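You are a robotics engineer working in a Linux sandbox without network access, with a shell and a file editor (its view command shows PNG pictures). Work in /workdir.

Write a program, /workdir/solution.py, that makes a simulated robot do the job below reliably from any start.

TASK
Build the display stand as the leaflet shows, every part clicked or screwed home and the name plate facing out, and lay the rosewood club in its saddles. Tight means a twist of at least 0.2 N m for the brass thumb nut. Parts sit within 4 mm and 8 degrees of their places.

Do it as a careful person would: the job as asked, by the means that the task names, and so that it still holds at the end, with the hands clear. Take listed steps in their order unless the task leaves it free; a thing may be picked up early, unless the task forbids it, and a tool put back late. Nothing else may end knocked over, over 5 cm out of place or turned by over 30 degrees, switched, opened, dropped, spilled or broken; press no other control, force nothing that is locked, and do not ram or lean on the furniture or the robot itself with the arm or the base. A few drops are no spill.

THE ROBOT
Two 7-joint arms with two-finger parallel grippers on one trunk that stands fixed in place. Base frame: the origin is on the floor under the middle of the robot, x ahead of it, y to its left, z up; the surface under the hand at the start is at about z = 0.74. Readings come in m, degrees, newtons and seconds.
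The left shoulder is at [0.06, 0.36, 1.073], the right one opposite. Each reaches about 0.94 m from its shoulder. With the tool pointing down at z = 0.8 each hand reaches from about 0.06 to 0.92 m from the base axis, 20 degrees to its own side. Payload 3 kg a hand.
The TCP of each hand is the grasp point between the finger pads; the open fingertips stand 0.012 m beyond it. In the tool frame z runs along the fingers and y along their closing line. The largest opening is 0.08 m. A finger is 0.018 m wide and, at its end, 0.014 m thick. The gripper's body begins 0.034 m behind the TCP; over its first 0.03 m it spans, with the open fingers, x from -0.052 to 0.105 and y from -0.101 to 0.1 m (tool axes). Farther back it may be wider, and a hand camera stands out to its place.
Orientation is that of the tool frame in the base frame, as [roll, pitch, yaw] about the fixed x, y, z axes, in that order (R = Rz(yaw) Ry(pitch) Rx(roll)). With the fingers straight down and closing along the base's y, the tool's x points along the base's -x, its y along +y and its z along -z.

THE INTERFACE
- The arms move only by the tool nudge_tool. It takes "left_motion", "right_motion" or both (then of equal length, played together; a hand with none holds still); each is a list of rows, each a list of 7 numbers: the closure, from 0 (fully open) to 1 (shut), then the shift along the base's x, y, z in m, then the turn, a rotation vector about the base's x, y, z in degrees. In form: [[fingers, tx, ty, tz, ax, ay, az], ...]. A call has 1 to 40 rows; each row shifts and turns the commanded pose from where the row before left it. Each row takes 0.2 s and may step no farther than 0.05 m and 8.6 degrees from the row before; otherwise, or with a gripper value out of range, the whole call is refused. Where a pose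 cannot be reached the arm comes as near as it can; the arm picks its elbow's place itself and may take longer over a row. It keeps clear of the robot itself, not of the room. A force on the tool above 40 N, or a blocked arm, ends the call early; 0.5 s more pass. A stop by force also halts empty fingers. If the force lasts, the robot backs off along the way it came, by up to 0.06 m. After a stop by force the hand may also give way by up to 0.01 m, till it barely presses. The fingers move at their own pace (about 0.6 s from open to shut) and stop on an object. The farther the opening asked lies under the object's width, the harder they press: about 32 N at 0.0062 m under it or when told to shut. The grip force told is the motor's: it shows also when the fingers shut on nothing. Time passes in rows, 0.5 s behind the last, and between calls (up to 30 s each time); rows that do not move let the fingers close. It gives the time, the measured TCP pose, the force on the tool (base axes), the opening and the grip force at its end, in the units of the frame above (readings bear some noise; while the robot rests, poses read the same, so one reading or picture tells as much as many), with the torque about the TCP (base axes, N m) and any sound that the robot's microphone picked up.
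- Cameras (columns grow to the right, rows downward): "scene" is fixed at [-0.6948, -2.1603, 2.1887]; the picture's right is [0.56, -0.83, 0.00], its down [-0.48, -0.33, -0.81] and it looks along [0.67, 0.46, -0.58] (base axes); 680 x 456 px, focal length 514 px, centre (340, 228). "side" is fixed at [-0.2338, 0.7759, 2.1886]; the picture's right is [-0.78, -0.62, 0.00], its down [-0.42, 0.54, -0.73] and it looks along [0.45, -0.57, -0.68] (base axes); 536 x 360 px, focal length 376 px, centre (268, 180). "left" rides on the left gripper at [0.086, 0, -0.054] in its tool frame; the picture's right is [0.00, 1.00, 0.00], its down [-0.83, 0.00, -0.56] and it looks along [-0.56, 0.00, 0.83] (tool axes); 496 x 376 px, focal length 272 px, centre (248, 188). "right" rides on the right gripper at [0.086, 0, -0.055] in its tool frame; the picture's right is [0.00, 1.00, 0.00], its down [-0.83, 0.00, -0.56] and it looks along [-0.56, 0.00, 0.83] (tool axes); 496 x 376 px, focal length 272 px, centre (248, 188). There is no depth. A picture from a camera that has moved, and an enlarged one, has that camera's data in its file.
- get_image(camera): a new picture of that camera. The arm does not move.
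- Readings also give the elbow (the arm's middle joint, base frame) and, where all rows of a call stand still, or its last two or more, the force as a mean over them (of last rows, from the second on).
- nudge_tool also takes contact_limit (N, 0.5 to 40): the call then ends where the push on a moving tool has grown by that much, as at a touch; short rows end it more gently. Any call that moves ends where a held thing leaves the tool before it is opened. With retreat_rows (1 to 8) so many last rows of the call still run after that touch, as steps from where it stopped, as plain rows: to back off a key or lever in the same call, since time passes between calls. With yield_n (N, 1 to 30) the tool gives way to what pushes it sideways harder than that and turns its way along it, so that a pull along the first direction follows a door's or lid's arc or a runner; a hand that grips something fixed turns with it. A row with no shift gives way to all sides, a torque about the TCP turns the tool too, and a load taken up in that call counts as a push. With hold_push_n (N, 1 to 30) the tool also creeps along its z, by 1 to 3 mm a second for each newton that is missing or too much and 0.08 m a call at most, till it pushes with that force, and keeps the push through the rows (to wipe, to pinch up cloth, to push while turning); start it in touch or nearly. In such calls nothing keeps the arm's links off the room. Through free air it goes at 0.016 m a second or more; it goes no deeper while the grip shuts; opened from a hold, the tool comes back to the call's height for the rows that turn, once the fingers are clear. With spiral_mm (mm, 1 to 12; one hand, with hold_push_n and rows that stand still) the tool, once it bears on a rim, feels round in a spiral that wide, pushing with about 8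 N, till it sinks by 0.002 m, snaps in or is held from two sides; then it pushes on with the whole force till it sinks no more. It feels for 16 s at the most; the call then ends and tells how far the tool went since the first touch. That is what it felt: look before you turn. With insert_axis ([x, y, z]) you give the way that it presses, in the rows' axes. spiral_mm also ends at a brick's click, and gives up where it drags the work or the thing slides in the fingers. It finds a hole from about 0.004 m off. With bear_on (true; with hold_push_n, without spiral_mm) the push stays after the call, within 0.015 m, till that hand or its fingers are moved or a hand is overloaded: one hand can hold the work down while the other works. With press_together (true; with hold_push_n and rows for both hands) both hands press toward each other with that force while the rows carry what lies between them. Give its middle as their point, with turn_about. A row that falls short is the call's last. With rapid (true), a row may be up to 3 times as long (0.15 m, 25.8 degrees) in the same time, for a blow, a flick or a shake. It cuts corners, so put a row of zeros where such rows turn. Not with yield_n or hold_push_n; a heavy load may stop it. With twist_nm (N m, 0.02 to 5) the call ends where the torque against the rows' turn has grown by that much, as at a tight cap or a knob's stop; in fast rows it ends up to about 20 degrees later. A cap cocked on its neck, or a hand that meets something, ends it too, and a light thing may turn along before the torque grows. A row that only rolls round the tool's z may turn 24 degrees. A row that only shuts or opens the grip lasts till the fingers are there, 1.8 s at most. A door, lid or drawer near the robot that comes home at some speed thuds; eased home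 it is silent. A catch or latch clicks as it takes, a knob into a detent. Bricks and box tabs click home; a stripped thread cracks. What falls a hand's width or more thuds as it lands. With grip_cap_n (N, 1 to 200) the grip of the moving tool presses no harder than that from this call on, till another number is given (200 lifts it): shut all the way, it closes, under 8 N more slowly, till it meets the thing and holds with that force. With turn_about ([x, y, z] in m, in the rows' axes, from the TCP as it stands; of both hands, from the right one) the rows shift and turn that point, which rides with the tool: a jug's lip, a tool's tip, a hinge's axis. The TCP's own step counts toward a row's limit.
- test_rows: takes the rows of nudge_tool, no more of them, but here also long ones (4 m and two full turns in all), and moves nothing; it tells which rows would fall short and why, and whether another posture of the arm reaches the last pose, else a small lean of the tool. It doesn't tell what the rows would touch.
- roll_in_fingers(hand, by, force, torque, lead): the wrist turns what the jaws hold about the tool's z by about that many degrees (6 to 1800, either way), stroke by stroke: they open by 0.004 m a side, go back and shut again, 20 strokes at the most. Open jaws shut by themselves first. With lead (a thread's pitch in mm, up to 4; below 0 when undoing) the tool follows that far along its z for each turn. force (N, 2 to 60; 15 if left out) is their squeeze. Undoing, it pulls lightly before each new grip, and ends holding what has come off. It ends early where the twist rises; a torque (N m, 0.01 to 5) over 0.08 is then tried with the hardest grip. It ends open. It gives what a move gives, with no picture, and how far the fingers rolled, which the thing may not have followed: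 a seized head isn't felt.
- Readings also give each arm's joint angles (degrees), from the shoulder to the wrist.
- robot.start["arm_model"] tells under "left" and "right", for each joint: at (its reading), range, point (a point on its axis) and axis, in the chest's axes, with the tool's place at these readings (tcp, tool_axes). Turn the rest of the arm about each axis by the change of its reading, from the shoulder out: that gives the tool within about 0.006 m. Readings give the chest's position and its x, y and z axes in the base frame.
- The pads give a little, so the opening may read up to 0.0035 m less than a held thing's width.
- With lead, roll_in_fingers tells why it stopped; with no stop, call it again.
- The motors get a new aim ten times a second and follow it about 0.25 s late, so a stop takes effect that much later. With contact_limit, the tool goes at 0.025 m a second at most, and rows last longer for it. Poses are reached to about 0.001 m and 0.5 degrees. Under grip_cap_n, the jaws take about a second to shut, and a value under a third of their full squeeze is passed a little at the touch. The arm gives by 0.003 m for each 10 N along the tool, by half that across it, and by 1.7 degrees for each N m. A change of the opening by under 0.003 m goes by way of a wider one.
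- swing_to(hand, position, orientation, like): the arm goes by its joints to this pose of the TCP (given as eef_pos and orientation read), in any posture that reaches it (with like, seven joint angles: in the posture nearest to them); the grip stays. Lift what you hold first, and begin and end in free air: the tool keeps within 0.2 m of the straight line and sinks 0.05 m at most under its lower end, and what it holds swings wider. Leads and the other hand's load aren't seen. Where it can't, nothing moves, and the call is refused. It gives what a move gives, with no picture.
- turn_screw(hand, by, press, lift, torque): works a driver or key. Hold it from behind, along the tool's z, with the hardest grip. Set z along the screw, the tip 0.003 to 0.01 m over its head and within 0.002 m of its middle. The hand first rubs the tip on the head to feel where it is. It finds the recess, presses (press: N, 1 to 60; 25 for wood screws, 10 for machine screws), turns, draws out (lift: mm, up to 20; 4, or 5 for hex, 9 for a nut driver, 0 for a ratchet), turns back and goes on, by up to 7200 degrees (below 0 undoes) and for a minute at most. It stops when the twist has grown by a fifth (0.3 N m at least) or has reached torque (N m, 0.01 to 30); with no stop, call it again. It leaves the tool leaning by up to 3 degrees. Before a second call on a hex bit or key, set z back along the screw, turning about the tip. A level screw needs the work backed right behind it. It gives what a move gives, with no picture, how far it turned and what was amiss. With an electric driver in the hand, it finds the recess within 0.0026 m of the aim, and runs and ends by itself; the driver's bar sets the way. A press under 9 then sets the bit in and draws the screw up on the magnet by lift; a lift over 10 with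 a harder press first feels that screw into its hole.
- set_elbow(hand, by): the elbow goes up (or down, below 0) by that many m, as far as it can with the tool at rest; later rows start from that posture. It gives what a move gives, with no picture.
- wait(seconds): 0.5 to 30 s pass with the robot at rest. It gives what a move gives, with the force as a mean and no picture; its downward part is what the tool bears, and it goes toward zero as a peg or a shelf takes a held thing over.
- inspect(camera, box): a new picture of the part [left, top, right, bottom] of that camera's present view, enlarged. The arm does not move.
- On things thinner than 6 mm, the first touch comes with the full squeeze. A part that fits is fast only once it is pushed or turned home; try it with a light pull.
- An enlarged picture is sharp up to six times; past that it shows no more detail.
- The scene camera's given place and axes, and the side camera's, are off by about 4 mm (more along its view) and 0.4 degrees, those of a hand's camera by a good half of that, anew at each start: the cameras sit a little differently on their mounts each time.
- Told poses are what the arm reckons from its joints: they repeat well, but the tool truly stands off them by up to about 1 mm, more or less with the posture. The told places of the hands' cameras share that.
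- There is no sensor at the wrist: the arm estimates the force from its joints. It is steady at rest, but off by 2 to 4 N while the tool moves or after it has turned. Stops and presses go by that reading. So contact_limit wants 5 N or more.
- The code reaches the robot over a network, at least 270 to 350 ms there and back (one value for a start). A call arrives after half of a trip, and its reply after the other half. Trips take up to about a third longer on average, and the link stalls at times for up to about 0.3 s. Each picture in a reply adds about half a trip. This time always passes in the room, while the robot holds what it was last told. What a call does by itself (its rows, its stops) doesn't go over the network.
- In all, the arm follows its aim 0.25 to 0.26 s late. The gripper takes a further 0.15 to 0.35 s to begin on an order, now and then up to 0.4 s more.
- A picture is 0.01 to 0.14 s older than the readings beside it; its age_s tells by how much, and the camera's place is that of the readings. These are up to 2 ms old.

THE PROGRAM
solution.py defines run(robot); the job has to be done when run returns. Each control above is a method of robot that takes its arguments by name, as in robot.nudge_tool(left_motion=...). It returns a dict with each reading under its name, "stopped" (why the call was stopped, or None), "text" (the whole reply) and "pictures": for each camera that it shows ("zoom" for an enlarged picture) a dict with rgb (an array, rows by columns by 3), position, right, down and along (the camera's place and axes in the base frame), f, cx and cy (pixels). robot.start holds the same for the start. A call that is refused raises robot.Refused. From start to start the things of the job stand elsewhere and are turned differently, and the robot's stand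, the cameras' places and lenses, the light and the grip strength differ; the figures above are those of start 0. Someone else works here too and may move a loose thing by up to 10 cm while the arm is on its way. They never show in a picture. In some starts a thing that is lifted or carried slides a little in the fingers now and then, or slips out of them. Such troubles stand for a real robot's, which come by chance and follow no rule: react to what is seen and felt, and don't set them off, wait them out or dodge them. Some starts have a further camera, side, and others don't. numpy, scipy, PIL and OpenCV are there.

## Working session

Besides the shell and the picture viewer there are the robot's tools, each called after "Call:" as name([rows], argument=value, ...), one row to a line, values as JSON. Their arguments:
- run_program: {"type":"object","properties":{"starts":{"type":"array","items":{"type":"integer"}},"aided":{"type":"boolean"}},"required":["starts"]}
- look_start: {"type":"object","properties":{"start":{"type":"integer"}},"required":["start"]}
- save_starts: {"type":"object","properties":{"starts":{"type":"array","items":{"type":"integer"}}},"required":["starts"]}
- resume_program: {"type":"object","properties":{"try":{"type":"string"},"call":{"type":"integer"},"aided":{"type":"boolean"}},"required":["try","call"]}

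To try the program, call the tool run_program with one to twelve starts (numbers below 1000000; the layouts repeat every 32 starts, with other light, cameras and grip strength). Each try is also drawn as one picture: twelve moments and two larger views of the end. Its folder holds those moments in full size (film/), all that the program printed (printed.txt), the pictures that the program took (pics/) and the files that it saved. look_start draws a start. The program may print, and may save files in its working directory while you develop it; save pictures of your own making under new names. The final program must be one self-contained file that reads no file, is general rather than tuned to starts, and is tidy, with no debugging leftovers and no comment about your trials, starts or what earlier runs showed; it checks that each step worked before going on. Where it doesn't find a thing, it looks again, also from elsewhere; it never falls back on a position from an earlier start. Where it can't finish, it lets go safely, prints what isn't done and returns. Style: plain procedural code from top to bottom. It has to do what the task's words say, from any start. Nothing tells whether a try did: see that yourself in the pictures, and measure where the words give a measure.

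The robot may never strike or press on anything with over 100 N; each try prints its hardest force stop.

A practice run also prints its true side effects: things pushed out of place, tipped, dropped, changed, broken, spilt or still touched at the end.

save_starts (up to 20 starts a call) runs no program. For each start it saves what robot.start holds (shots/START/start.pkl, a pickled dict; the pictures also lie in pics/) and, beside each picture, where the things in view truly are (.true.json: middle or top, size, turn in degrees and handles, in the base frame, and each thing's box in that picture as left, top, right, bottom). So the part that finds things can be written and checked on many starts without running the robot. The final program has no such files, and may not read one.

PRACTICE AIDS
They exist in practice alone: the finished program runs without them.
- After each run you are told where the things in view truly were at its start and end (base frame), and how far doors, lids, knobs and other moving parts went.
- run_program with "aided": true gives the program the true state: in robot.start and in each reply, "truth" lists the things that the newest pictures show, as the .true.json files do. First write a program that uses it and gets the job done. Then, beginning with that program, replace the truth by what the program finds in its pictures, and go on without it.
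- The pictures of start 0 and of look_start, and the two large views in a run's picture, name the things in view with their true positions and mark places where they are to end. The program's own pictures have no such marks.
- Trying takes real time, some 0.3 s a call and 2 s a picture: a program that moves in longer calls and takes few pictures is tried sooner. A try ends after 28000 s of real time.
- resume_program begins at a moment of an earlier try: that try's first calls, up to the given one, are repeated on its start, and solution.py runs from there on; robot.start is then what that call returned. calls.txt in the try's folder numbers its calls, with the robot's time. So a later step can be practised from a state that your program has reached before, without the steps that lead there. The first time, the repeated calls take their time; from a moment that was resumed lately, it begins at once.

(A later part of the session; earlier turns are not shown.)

```bash
cd /workdir; cat > lib0.py <<'E'
import numpy as np, cv2, pickle, time
from scipy.spatial.transform import Rotation as Rot
S={}
def note(r):
    S['r']=r
    return r
def pose(h):
    r=S['r']
    return np.array(r[h+'_eef_pos']), Rot.from_euler('xyz',r[h+'_orientation'],degrees=True)
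def down(yaw=0,pitch=0):
    return Rot.from_euler('z',yaw,degrees=True)*Rot.from_euler('y',-pitch,degrees=True)*Rot.from_euler('xyz',[180,0,180],degrees=True)
def move(robot,h,p,R=None,g=0,step=0.04,**kw):
    p0,R0=pose(h)
    if R is None: R=R0
    d=np.array(p)-p0; rv=(R*R0.inv()).as_rotvec(degrees=True)
    n=int(max(1,np.ceil(np.linalg.norm(d)/step),np.ceil(np.linalg.norm(rv)/8)))
    rows=[[g,*(d/n),*(rv/n)] for _ in range(n)]
    rows=[[float(x) for x in r] for r in rows]
    r=note(robot.nudge_tool(**{h+'_motion':rows},**kw))
    return r
def save(name,pic):
    cv2.imwrite(name+'.png',pic['rgb'][:,:,::-1])
    pickle.dump(pic,open(name+'.pkl','wb'))
E
cat lib0.py > solution.py; cat >> solution.py <<'E'
def run(robot):
    note(robot.start)
    print(robot.start.get('truth'))
    t=time.time()
    r=move(robot,'left',[0.66,0.0,1.0],down(0,30))
    print(r['text'], list(r['pictures']), time.time()-t)
    r=robot.get_image(camera='left'); print(r['text']); save('lf',r['pictures']['left'])
    for i,box in enumerate([[0,0,496,376],[60,60,250,200],[246,60,436,200],[60,180,250,320],[246,180,436,320]]):
        t=time.time()
        r=robot.inspect(camera='left',box=box); save(f'lf{i}',r['pictures']['zoom']);print(time.time()-t, r['pictures']['zoom']['rgb'].shape)
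    print(r['text'])
E
```

```text
(no output)
```

Call:
run_program(starts=[0], aided=true)

```text
start 0: the program ran to its end; ended at 6 s after 7 calls; force stops 0; side effects: none; picture: runs/003_start0/film.png
truly, at the start (base frame, m): walnut plinth middle [0.69, -0.01, 0.764], turned -94.0 degrees; red leather panel middle [0.633, -0.33, 0.755], turned 0.0 degrees; wooden token middle [0.659, 0.505, 0.751], turned 173.0 degrees; silver washer middle [0.474, -0.339, 0.748], turned -89.0 degrees; name plate middle [0.493, 0.352, 0.764], turned -90.0 degrees; silver washer middle [0.531, -0.512, 0.744], turned -38.0 degrees; rosewood club middle [0.508, -0.01, 0.774], turned -90.0 degrees; slim pillar middle [0.535, 0.373, 0.781], turned 56.0 degrees; brass thumb nut middle [0.463, -0.4, 0.752], turned -9.0 degrees; brass thumb nut middle [0.429, -0.192, 0.748], turned 115.0 degrees; silver concho middle [0.413, -0.395, 0.753], turned 25.0 degrees; stout pillar middle [0.539, 0.477, 0.777], turned -26.0 degrees; small saddle middle [0.633, 0.402, 0.756], turned -90.0 degrees; silver concho middle [0.42, -0.502, 0.753], turned 46.0 degrees; large saddle middle [0.623, 0.32, 0.756], turned -90.0 degrees; brass tray middle [0.608, -0.372, 0.747], turned -90.0 degrees
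truly, at the end (base frame, m): walnut plinth middle [0.69, -0.01, 0.764], turned -94.0 degrees; red leather panel middle [0.633, -0.33, 0.755], turned 0.0 degrees; wooden token middle [0.659, 0.505, 0.751], turned 173.0 degrees; silver washer middle [0.474, -0.339, 0.748], turned -89.0 degrees; name plate middle [0.493, 0.352, 0.764], turned -90.0 degrees; silver washer middle [0.531, -0.512, 0.744], turned -38.0 degrees; rosewood club middle [0.508, -0.01, 0.774], turned -90.0 degrees; slim pillar middle [0.535, 0.373, 0.781], turned 56.0 degrees; brass thumb nut middle [0.463, -0.4, 0.752], turned -9.0 degrees; brass thumb nut middle [0.429, -0.192, 0.748], turned 115.0 degrees; silver concho middle [0.413, -0.395, 0.753], turned 25.0 degrees; stout pillar middle [0.539, 0.477, 0.777], turned -26.0 degrees; small saddle middle [0.633, 0.402, 0.756], turned -90.0 degrees; silver concho middle [0.42, -0.502, 0.753], turned 46.0 degrees; large saddle middle [0.623, 0.32, 0.756], turned -90.0 degrees; leaflet middle [0.921, -0.04, 0.873], turned -99.0 degrees
aw': -38.0, 'tilt': 0, 'foot_top_z': [0.74, 0.749]}, {'name': 'rosewood club', 'centre': [0.508, -0.01, 0.774], 'size': [0.499, 0.09, 0.07], 'yaw': -90.0, 'tilt': 0, 'foot_top_z': [0.737, 0.81]}, {'name': 'slim pillar', 'centre': [0.535, 0.373, 0.781], 'size': [0.024, 0.03, 0.074], 'yaw': 56.0, 'tilt': 0, 'foot_top_z': [0.744, 0.818]}, {'name': 'brass thumb nut', 'centre': [0.463, -0.4, 0.752], 'size': [0.027, 0.027, 0.017], 'yaw': -9.0, 'tilt': 0, 'foot_top_z': [0.744, 0.761]}, {'name': 'brass thumb nut', 'centre': [0.429, -0.192, 0.748], 'size': [0.027, 0.027, 0.017], 'yaw': 115.0, 'tilt': 0, 'foot_top_z': [0.74, 0.757]}, {'name': 'silver concho', 'centre': [0.413, -0.395, 0.753], 'size': [0.028, 0.028, 0.027],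 'yaw': 25.0, 'tilt': 0, 'foot_top_z': [0.74, 0.767]}, {'name': 'stout pillar', 'centre': [0.539, 0.477, 0.777], 'size': [0.032, 0.04, 0.074], 'yaw': -26.0, 'tilt': 0, 'foot_top_z': [0.74, 0.814]}, {'name': 'small saddle', 'centre': [0.633, 0.402, 0.756], 'size': [0.03, 0.058, 0.025], 'yaw': -90.0, 'tilt': 0, 'foot_top_z': [0.744, 0.769]}, {'name': 'silver concho', 'centre': [0.42, -0.502, 0.753], 'size': [0.028, 0.028, 0.027], 'yaw': 46.0, 'tilt': 0, 'foot_top_z': [0.74, 0.767]}, {'name': 'large saddle', 'centre': [0.623, 0.32, 0.756], 'size': [0.056, 0.096, 0.025], 'yaw': -90.0, 'tilt': 0, 'foot_top_z': [0.744, 0.769]}, {'name': 'brass tray', 'centre': [0.608, -0.372, 0.747], 'size': [0.18, 0.33, 0.015], 'yaw': -90.0, 'tilt': 0, 'foot_top_z': [0.74, 0.755]}]
time_s: 2.5
left_eef_pos: [0.6606, 0.001, 1.0006]
left_orientation: [-179.8, 30.1, 179.8]
left_ft_force: [0.6, -0.5, -0.8]
left_wrist_torque: [0.18, 0.03, -0.11]
left_finger_gap: 0.08
left_grasp_force: 0.0
left_joint angles: [30.3, 20.9, 1.5, 108.8, -34.5, 28.2, 59.0]
left_elbow: [0.2231, 0.262, 1.3391]
right_eef_pos: [0.4504, -0.2483, 1.0429]
right_orientation: [-180.0, 0.1, 180.0]
right_ft_force: [0.2, 0.0, 0.3]
right_wrist_torque: [-0.02, 0.0, 0.12]
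right_finger_gap: 0.08
right_grasp_force: 0.1
right_joint angles: [10.4, -22.9, 5.4, 146.8, 2.5, 56.0, 14.0]
right_elbow: [0.0119, -0.3609, 1.3961]
left joints allow a turn about the tool's z of: [280.0, -120.0]
chest position: [0.0, 0.0001, 1.073]
chest axes: [[1.0, 0.0, 0.0], [0.0, 1.0, 0.0], [0.0, 0.0, 1.0]] [] 1.405674695968628
taken
0.7337841987609863 (376, 496, 3)
0.619131326675415 (376, 496, 3)
0.6965723037719727 (376, 496, 3)
0.6416664123535156 (376, 496, 3)
0.9090344905853271 (376, 496, 3)
2.61 times; it has an f, cx and cy of its own
```

```bash
cd /workdir; ls -R runs/003_start0; cat runs/003_start0/calls.txt
```

```text
runs/003_start0:
calls.txt
film
film.png
lf.pkl
lf.png
lf0.pkl
lf0.png
lf1.pkl
lf1.png
lf2.pkl
lf2.png
lf3.pkl
lf3.png
lf4.pkl
lf4.png
pics
printed.txt
solution.py

runs/003_start0/film:
00_0s.png
01_0s.png
02_0s.png
03_5s.png
04_5s.png
05_5s.png
06_5s.png
07_5s.png
08_5s.png
09_6s.png
10_6s.png
11_6s.png

runs/003_start0/pics:
000_left.json
000_left.png
000_right.json
000_right.png
000_scene.json
000_scene.png
000_side.json
000_side.png
002_left.json
002_left.png
003_zoom.json
003_zoom.png
004_zoom.json
004_zoom.png
005_zoom.json
005_zoom.png
006_zoom.json
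006_zoom.png
008_zoom.json
008_zoom.png
1 2.5 s nudge_tool
2 3.0 s get_image
3 3.5 s inspect
4 4.1 s inspect
5 4.7 s inspect
6 5.4 s inspect
7 6.0 s inspect
```

View /workdir/runs/003_start0/film.png

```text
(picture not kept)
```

```bash
cd /workdir; cat > mont.py <<'E'
import sys,cv2,numpy as np
# mont.py out cols scale [rot] files...
out=sys.argv[1]; cols=int(sys.argv[2]); sc=float(sys.argv[3]); fs=sys.argv[4:]
rot=False
if fs[0]=='rot': rot=True; fs=fs[1:]
ims=[]
for f in fs:
    im=cv2.imread(f)
    if rot: im=im[::-1,::-1].copy()
    im=cv2.resize(im,None,fx=sc,fy=sc,interpolation=cv2.INTER_CUBIC if sc>1 else cv2.INTER_AREA)
    cv2.putText(im,'/'.join(f.split('/')[-3:])[-40:],(2,12),0,0.4,(0,255,0),1)
    ims.append(im)
H=max(i.shape[0] for i in ims);W=max(i.shape[1] for i in ims)
rows=(len(ims)+cols-1)//cols
M=np.zeros((rows*H,cols*W,3),np.uint8)
for k,i in enumerate(ims): M[k//cols*H:k//cols*H+i.shape[0],k%cols*W:k%cols*W+i.shape[1]]=i
cv2.imwrite(out,M)
E
python3 mont.py m.png 2 1.5 rot runs/003_start0/lf{0,4,3,2}.png
```

```text
(no output)
```

View /workdir/m.png

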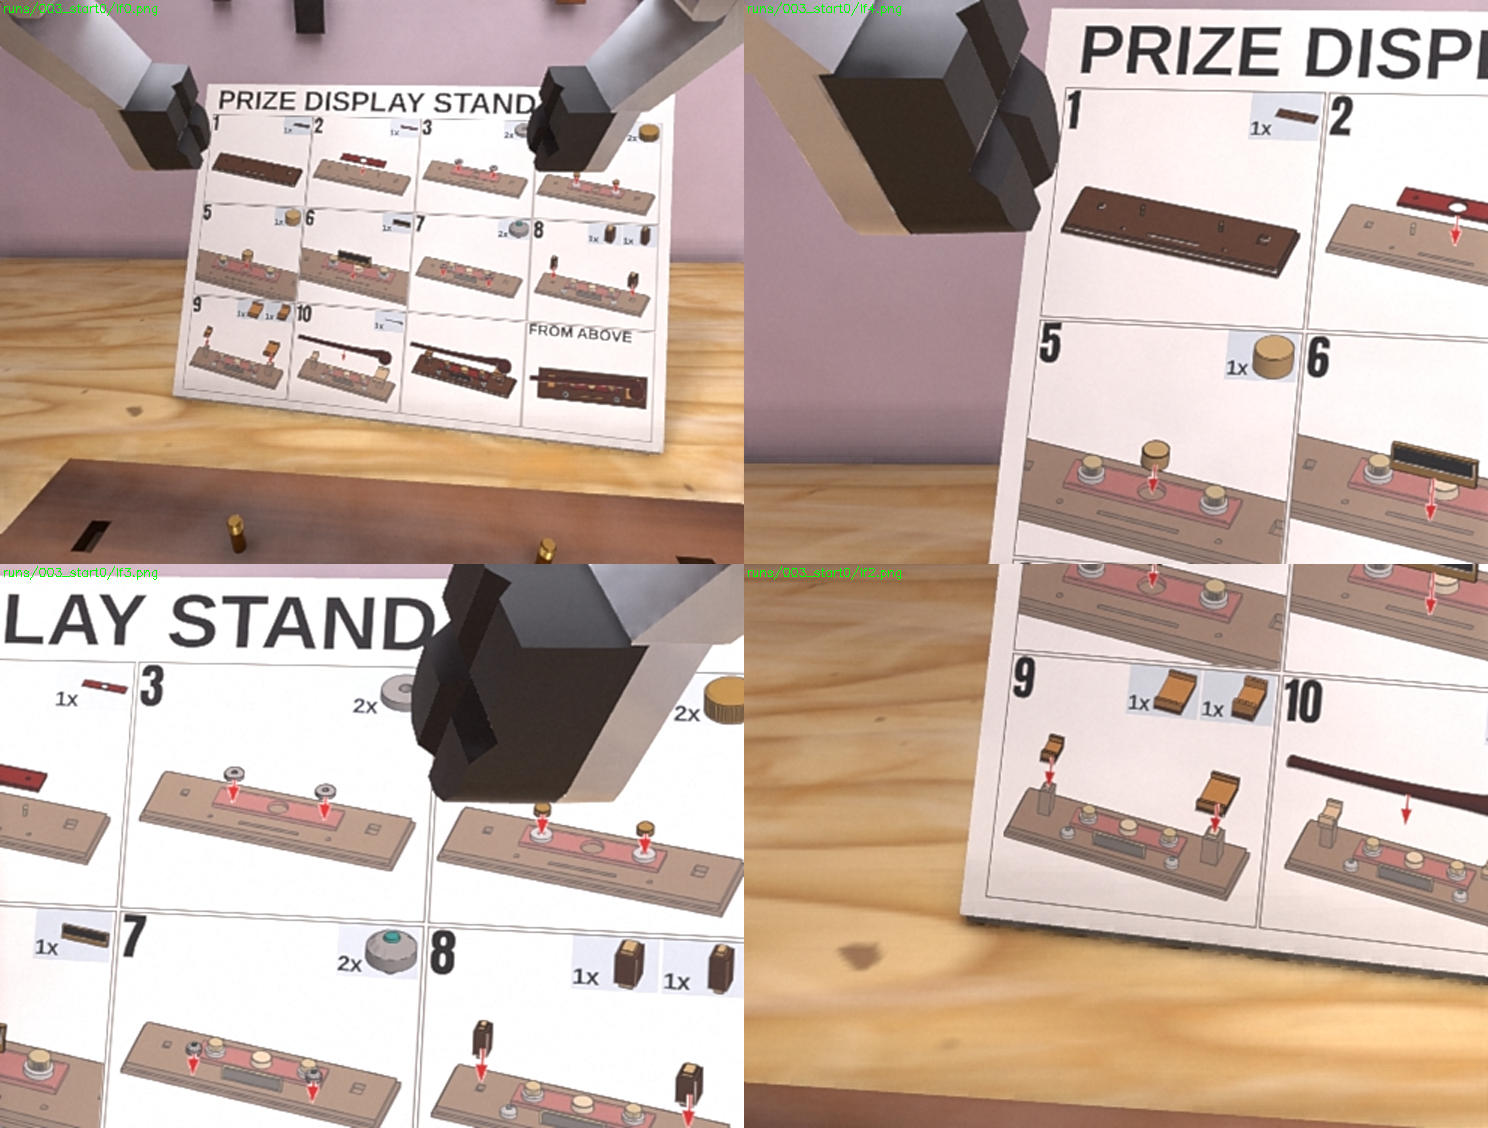

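```bash
cd /workdir; cat >> lib0.py <<'E'
def proj(pic,P):
    d=np.asarray(P,float)-np.array(pic['position'])
    z=d@np.array(pic['along'])
    return np.stack([pic['cx']+pic['f']*(d@np.array(pic['right']))/z,pic['cy']+pic['f']*(d@np.array(pic['down']))/z],-1)
def campic(h):
    p,R=pose(h); M=R.as_matrix()
    return dict(position=p+M@[0.086,0,-0.0545],right=M@[0,1,0],down=M@[-0.826,0,-0.5635],along=M@[-0.5635,0,0.826],f=271.5,cx=248,cy=188)
def zoom(robot,h,P,size,name):
    c=campic(h); u,v=proj(c,P); z=(np.array(P)-c['position'])@c['along']
    w=max(size/z*271.5/2,41.4); hh=w*376/496
    u=np.clip(u,w,496-w); v=np.clip(v,hh,376-hh)
    r=robot.inspect(camera=h,box=[int(u-w),int(v-hh),int(u+w),int(v+hh)])
    save(name,r['pictures']['zoom']); return r
def lookat(robot,h,P,dist,yaw,pitch,off=15):
    # tool pitch; the target appears off degrees above picture centre (toward tool z)
    R=down(yaw,pitch); M=R.as_matrix()
    a=np.radians(34.3-off)
    ray=M@[-np.sin(a),0,np.cos(a)]
    p=np.array(P)-ray*dist-M@[0.086,0,-0.0545]
    return move(robot,h,p,R)
E
cat lib0.py > solution.py; cat >> solution.py <<'E'
def run(robot):
    note(robot.start)
    move(robot,'right',[0.45,-0.35,1.04])
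    r=move(robot,'left',[0.70,-0.02,1.02],down(-9,22))
    r=robot.get_image(camera='left'); save('lf',r['pictures']['left'])
    pic=r['pictures']['left']
    # leaflet plane
    c=np.array([0.921,-0.04,0.873]); yaw=np.radians(-9)
    ex=np.array([np.sin(yaw),-np.cos(yaw),0]); fw=np.array([np.cos(yaw),np.sin(yaw),0])
    up=fw*0.185+np.array([0,0,0.26])
    for j in range(3):
        for i in range(4):
            P=c+ex*(i-1.5)*0.1+up*(0.25-0.285*j)
            zoom(robot,'left',P,0.135,f'p{j*4+i+1:02d}')
E
```

```text
(no output)
```

Call:
run_program(starts=[0])

```text
start 0: the program ran to its end; ended at 12 s after 15 calls; force stops 0; side effects: none; picture: runs/004_start0/film.png
truly, at the start (base frame, m): walnut plinth middle [0.69, -0.01, 0.764], turned -94.0 degrees; red leather panel middle [0.633, -0.33, 0.755], turned 0.0 degrees; wooden token middle [0.659, 0.505, 0.751], turned 173.0 degrees; silver washer middle [0.474, -0.339, 0.748], turned -89.0 degrees; name plate middle [0.493, 0.352, 0.764], turned -90.0 degrees; silver washer middle [0.531, -0.512, 0.744], turned -38.0 degrees; rosewood club middle [0.508, -0.01, 0.774], turned -90.0 degrees; slim pillar middle [0.535, 0.373, 0.781], turned 56.0 degrees; brass thumb nut middle [0.463, -0.4, 0.752], turned -9.0 degrees; brass thumb nut middle [0.429, -0.192, 0.748], turned 115.0 degrees; silver concho middle [0.413, -0.395, 0.753], turned 25.0 degrees; stout pillar middle [0.539, 0.477, 0.777], turned -26.0 degrees; small saddle middle [0.633, 0.402, 0.756], turned -90.0 degrees; silver concho middle [0.42, -0.502, 0.753], turned 46.0 degrees; large saddle middle [0.623, 0.32, 0.756], turned -90.0 degrees; brass tray middle [0.608, -0.372, 0.747], turned -90.0 degrees
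truly, at the end (base frame, m): walnut plinth middle [0.69, -0.01, 0.764], turned -94.0 degrees; red leather panel middle [0.633, -0.33, 0.755], turned 0.0 degrees; wooden token middle [0.659, 0.505, 0.751], turned 173.0 degrees; silver washer middle [0.474, -0.339, 0.748], turned -89.0 degrees; name plate middle [0.493, 0.352, 0.764], turned -90.0 degrees; silver washer middle [0.531, -0.512, 0.744], turned -38.0 degrees; rosewood club middle [0.508, -0.01, 0.774], turned -90.0 degrees; slim pillar middle [0.535, 0.373, 0.781], turned 56.0 degrees; brass thumb nut middle [0.463, -0.4, 0.752], turned -9.0 degrees; brass thumb nut middle [0.429, -0.192, 0.748], turned 115.0 degrees; silver concho middle [0.413, -0.395, 0.753], turned 25.0 degrees; stout pillar middle [0.539, 0.477, 0.777], turned -26.0 degrees; small saddle middle [0.633, 0.402, 0.756], turned -90.0 degrees; silver concho middle [0.42, -0.502, 0.753], turned 46.0 degrees; large saddle middle [0.623, 0.32, 0.756], turned -90.0 degrees; leaflet middle [0.921, -0.04, 0.873], turned -99.0 degrees
```

```bash
cd /workdir; python3 mont.py m.png 3 1.2 rot runs/004_start0/p0{1,2,3,4,5,6}.png;python3 mont.py m2.png 3 1.2 rot runs/004_start0/p{07,08,09,10,11,12}.png
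```

```text
(no output)
```

View /workdir/m.png

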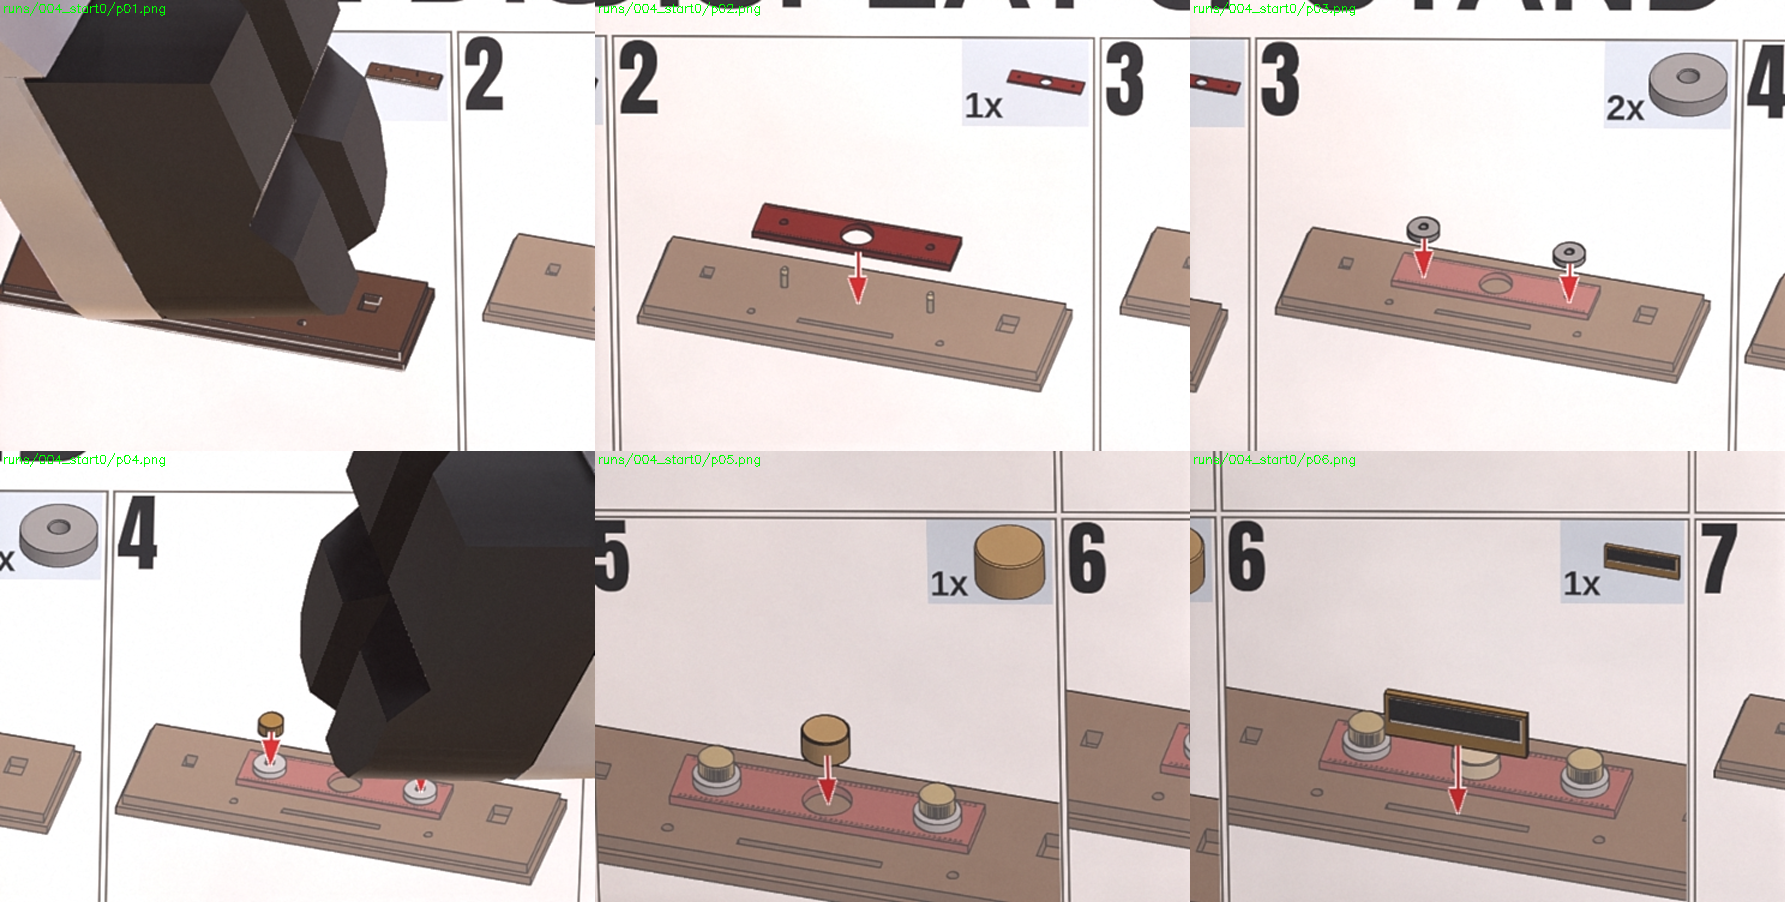

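View /workdir/m2.png

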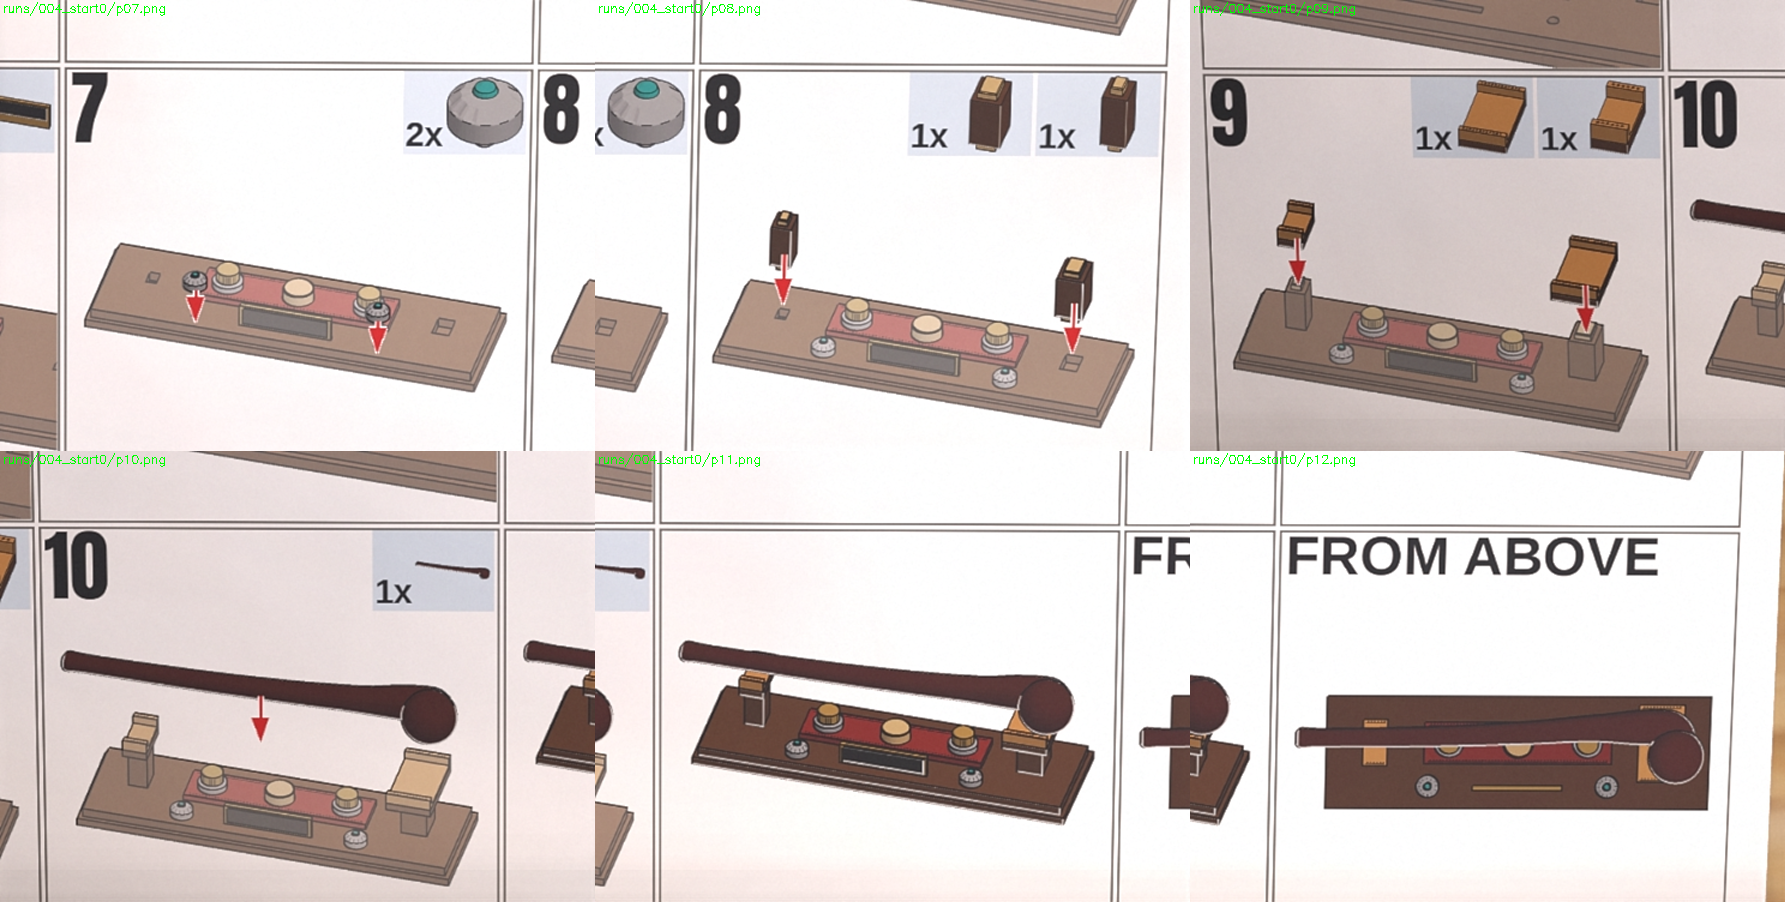

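```bash
cd /workdir; cat lib0.py > solution.py; cat >> solution.py <<'E'
def run(robot):
    note(robot.start)
    T=robot.start['truth']
    k=0
    for th in T:
        n=th['name']; c=np.array(th['centre'])
        if n in('walnut plinth','brass tray','rosewood club','pillar tray'): continue
        h='left' if c[1]>0 else 'right'
        for j,(yaw,pitch) in enumerate([(0,-19),(0,25)]):
            if pitch>0 and c[0]<0.45: yaw=60 if h=='right' else -60
            lookat(robot,h,c,0.27,yaw,pitch)
            zoom(robot,h,c,max(th['size'])*1.5,f"{n.replace(' ','_')}{k}_{j}")
        k+=1
    move(robot,'right',[0.45,-0.35,1.04],down())
    move(robot,'left',[0.55,0.2,1.04],down())
    for j,y in enumerate([0.18,0.08,-0.01,-0.1,-0.19]):
        c=np.array([0.69+0.07*(y+0.01),y,0.765])
        lookat(robot,'left',c,0.27,0,-19)
        zoom(robot,'left',c,0.22,f'plinth{j}')
    move(robot,'left',[0.55,0.2,1.04],down())
    r=robot.get_image(camera='left')
    pickle.dump(T,open('T.pkl','wb'))
E
python3 mont.py m.png 4 0.9 rot shots/{1,2,3,4,5,6}/pics/000_{left,right}.png; python3 mont.py m2.png 4 0.7 shots/{1,2,3,4,5,6}/pics/000_{scene,side}.png
```

```text
(no output)
```

Call:
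run_program(starts=[0], aided=true)

```text
start 0: the program ran to its end; ended at 108 s after 66 calls; force stops 0; side effects: none; picture: runs/005_start0/film.png
truly, at the start (base frame, m): walnut plinth middle [0.69, -0.01, 0.764], turned -94.0 degrees; red leather panel middle [0.633, -0.33, 0.755], turned 0.0 degrees; wooden token middle [0.659, 0.505, 0.751], turned 173.0 degrees; silver washer middle [0.474, -0.339, 0.748], turned -89.0 degrees; name plate middle [0.493, 0.352, 0.764], turned -90.0 degrees; silver washer middle [0.531, -0.512, 0.744], turned -38.0 degrees; rosewood club middle [0.508, -0.01, 0.774], turned -90.0 degrees; slim pillar middle [0.535, 0.373, 0.781], turned 56.0 degrees; brass thumb nut middle [0.463, -0.4, 0.752], turned -9.0 degrees; brass thumb nut middle [0.429, -0.192, 0.748], turned 115.0 degrees; silver concho middle [0.413, -0.395, 0.753], turned 25.0 degrees; stout pillar middle [0.539, 0.477, 0.777], turned -26.0 degrees; small saddle middle [0.633, 0.402, 0.756], turned -90.0 degrees; silver concho middle [0.42, -0.502, 0.753], turned 46.0 degrees; large saddle middle [0.623, 0.32, 0.756], turned -90.0 degrees; brass tray middle [0.608, -0.372, 0.747], turned -90.0 degrees
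truly, at the end (base frame, m): walnut plinth middle [0.69, -0.01, 0.764], turned -94.0 degrees; red leather panel middle [0.633, -0.33, 0.755], turned 0.0 degrees; wooden token middle [0.659, 0.505, 0.751], turned 173.0 degrees; silver washer middle [0.474, -0.339, 0.748], turned -89.0 degrees; name plate middle [0.493, 0.352, 0.764], turned -90.0 degrees; silver washer middle [0.531, -0.512, 0.744], turned -38.0 degrees; rosewood club middle [0.508, -0.01, 0.774], turned -90.0 degrees; slim pillar middle [0.535, 0.373, 0.781], turned 56.0 degrees; brass thumb nut middle [0.463, -0.4, 0.752], turned -9.0 degrees; brass thumb nut middle [0.429, -0.192, 0.748], turned 115.0 degrees; silver concho middle [0.413, -0.395, 0.753], turned 25.0 degrees; stout pillar middle [0.539, 0.477, 0.777], turned -26.0 degrees; small saddle middle [0.633, 0.402, 0.756], turned -90.0 degrees; silver concho middle [0.42, -0.502, 0.753], turned 46.0 degrees; large saddle middle [0.623, 0.32, 0.756], turned -90.0 degrees; brass tray middle [0.608, -0.372, 0.747], turned -90.0 degrees
```

View /workdir/m.png

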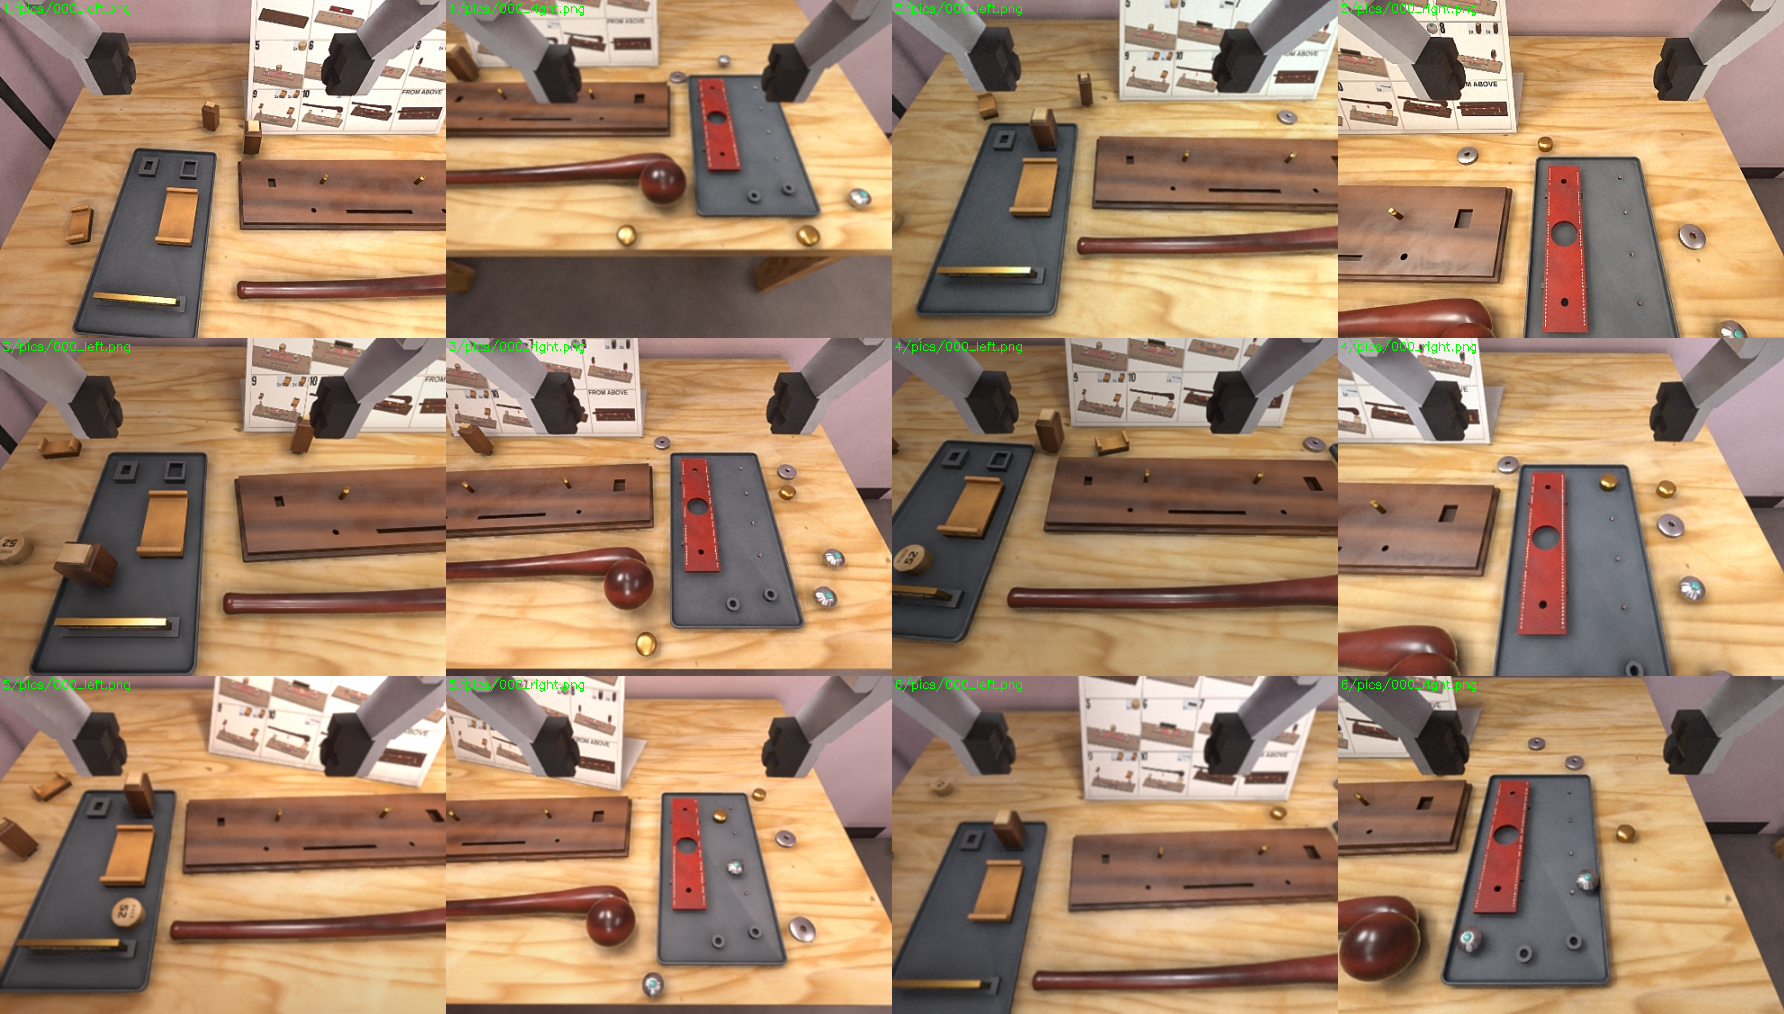

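View /workdir/m2.png

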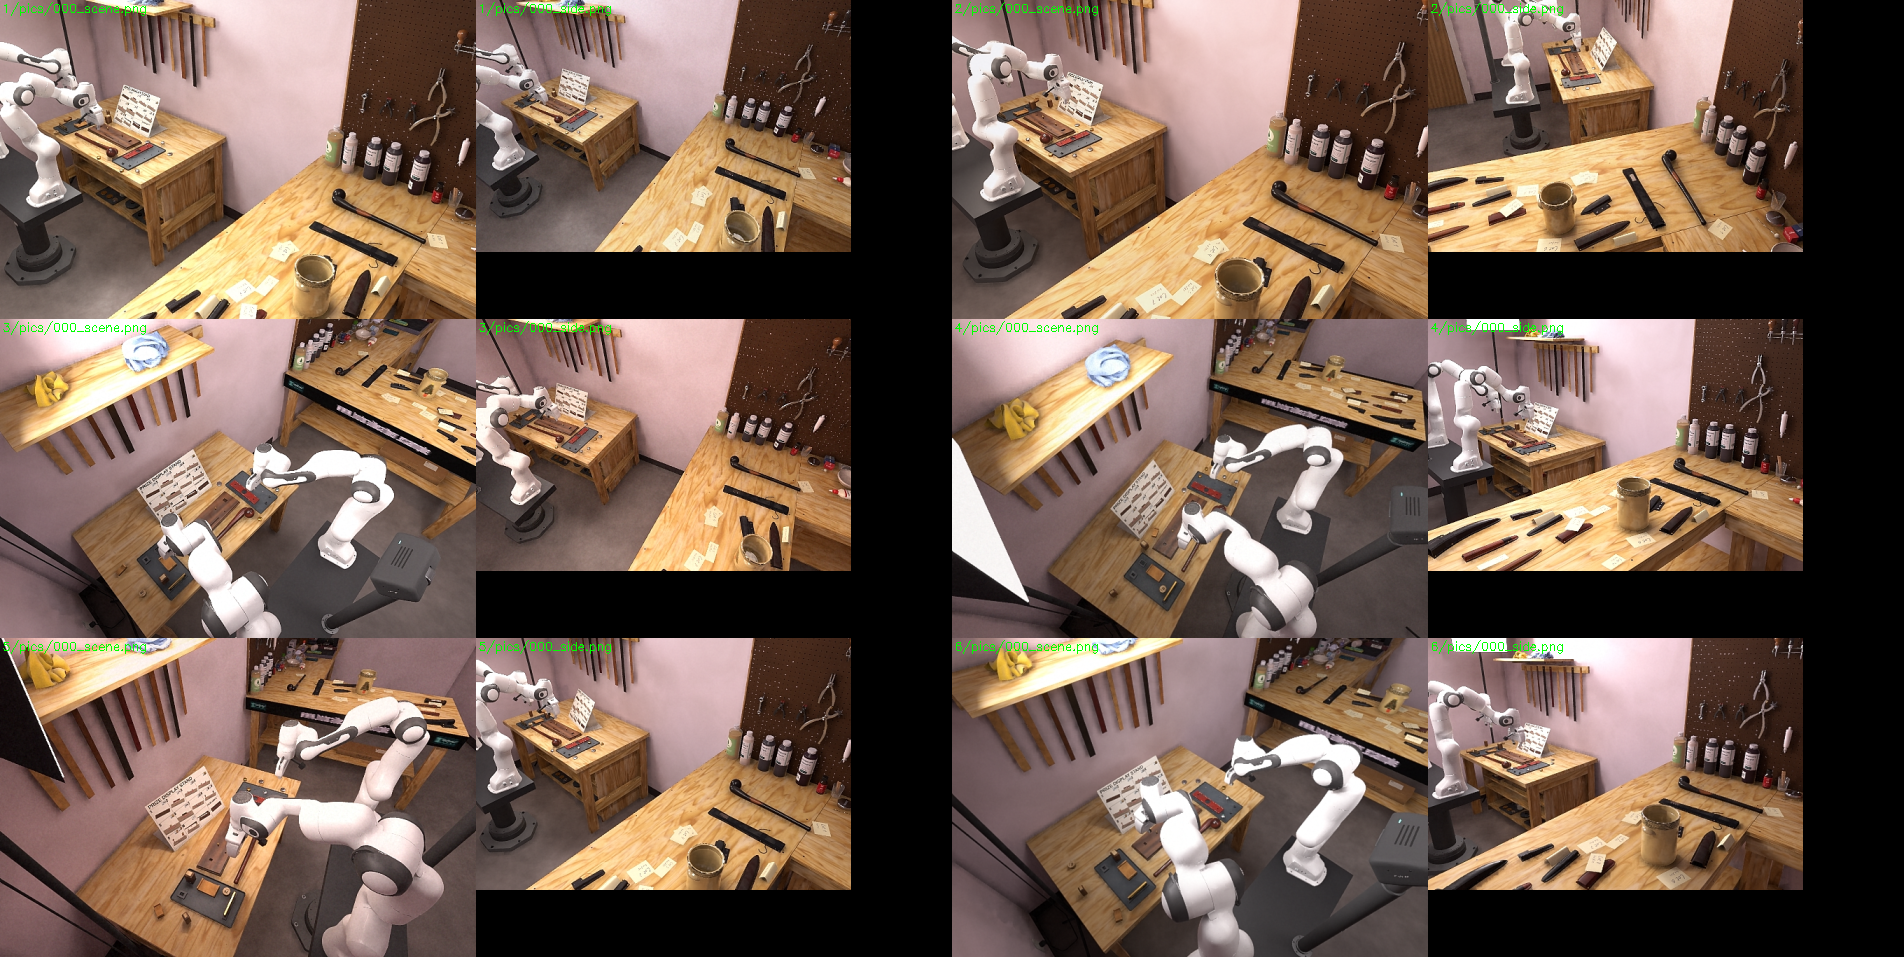

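```bash
cd /workdir; ls runs/005_start0/*.png | wc -l; cd runs/005_start0; python3 ../../mont.py ../../m.png 4 0.95 rot red*.png wooden*.png silver_washer*.png name*.png slim*.png; python3 ../../mont.py ../../m2.png 4 0.95 rot brass*.png silver_concho*.png stout*.png small*.png large*.png;  python3 ../../mont.py ../../m3.png 3 1.2 rot plinth*.png
```

```text
32
```

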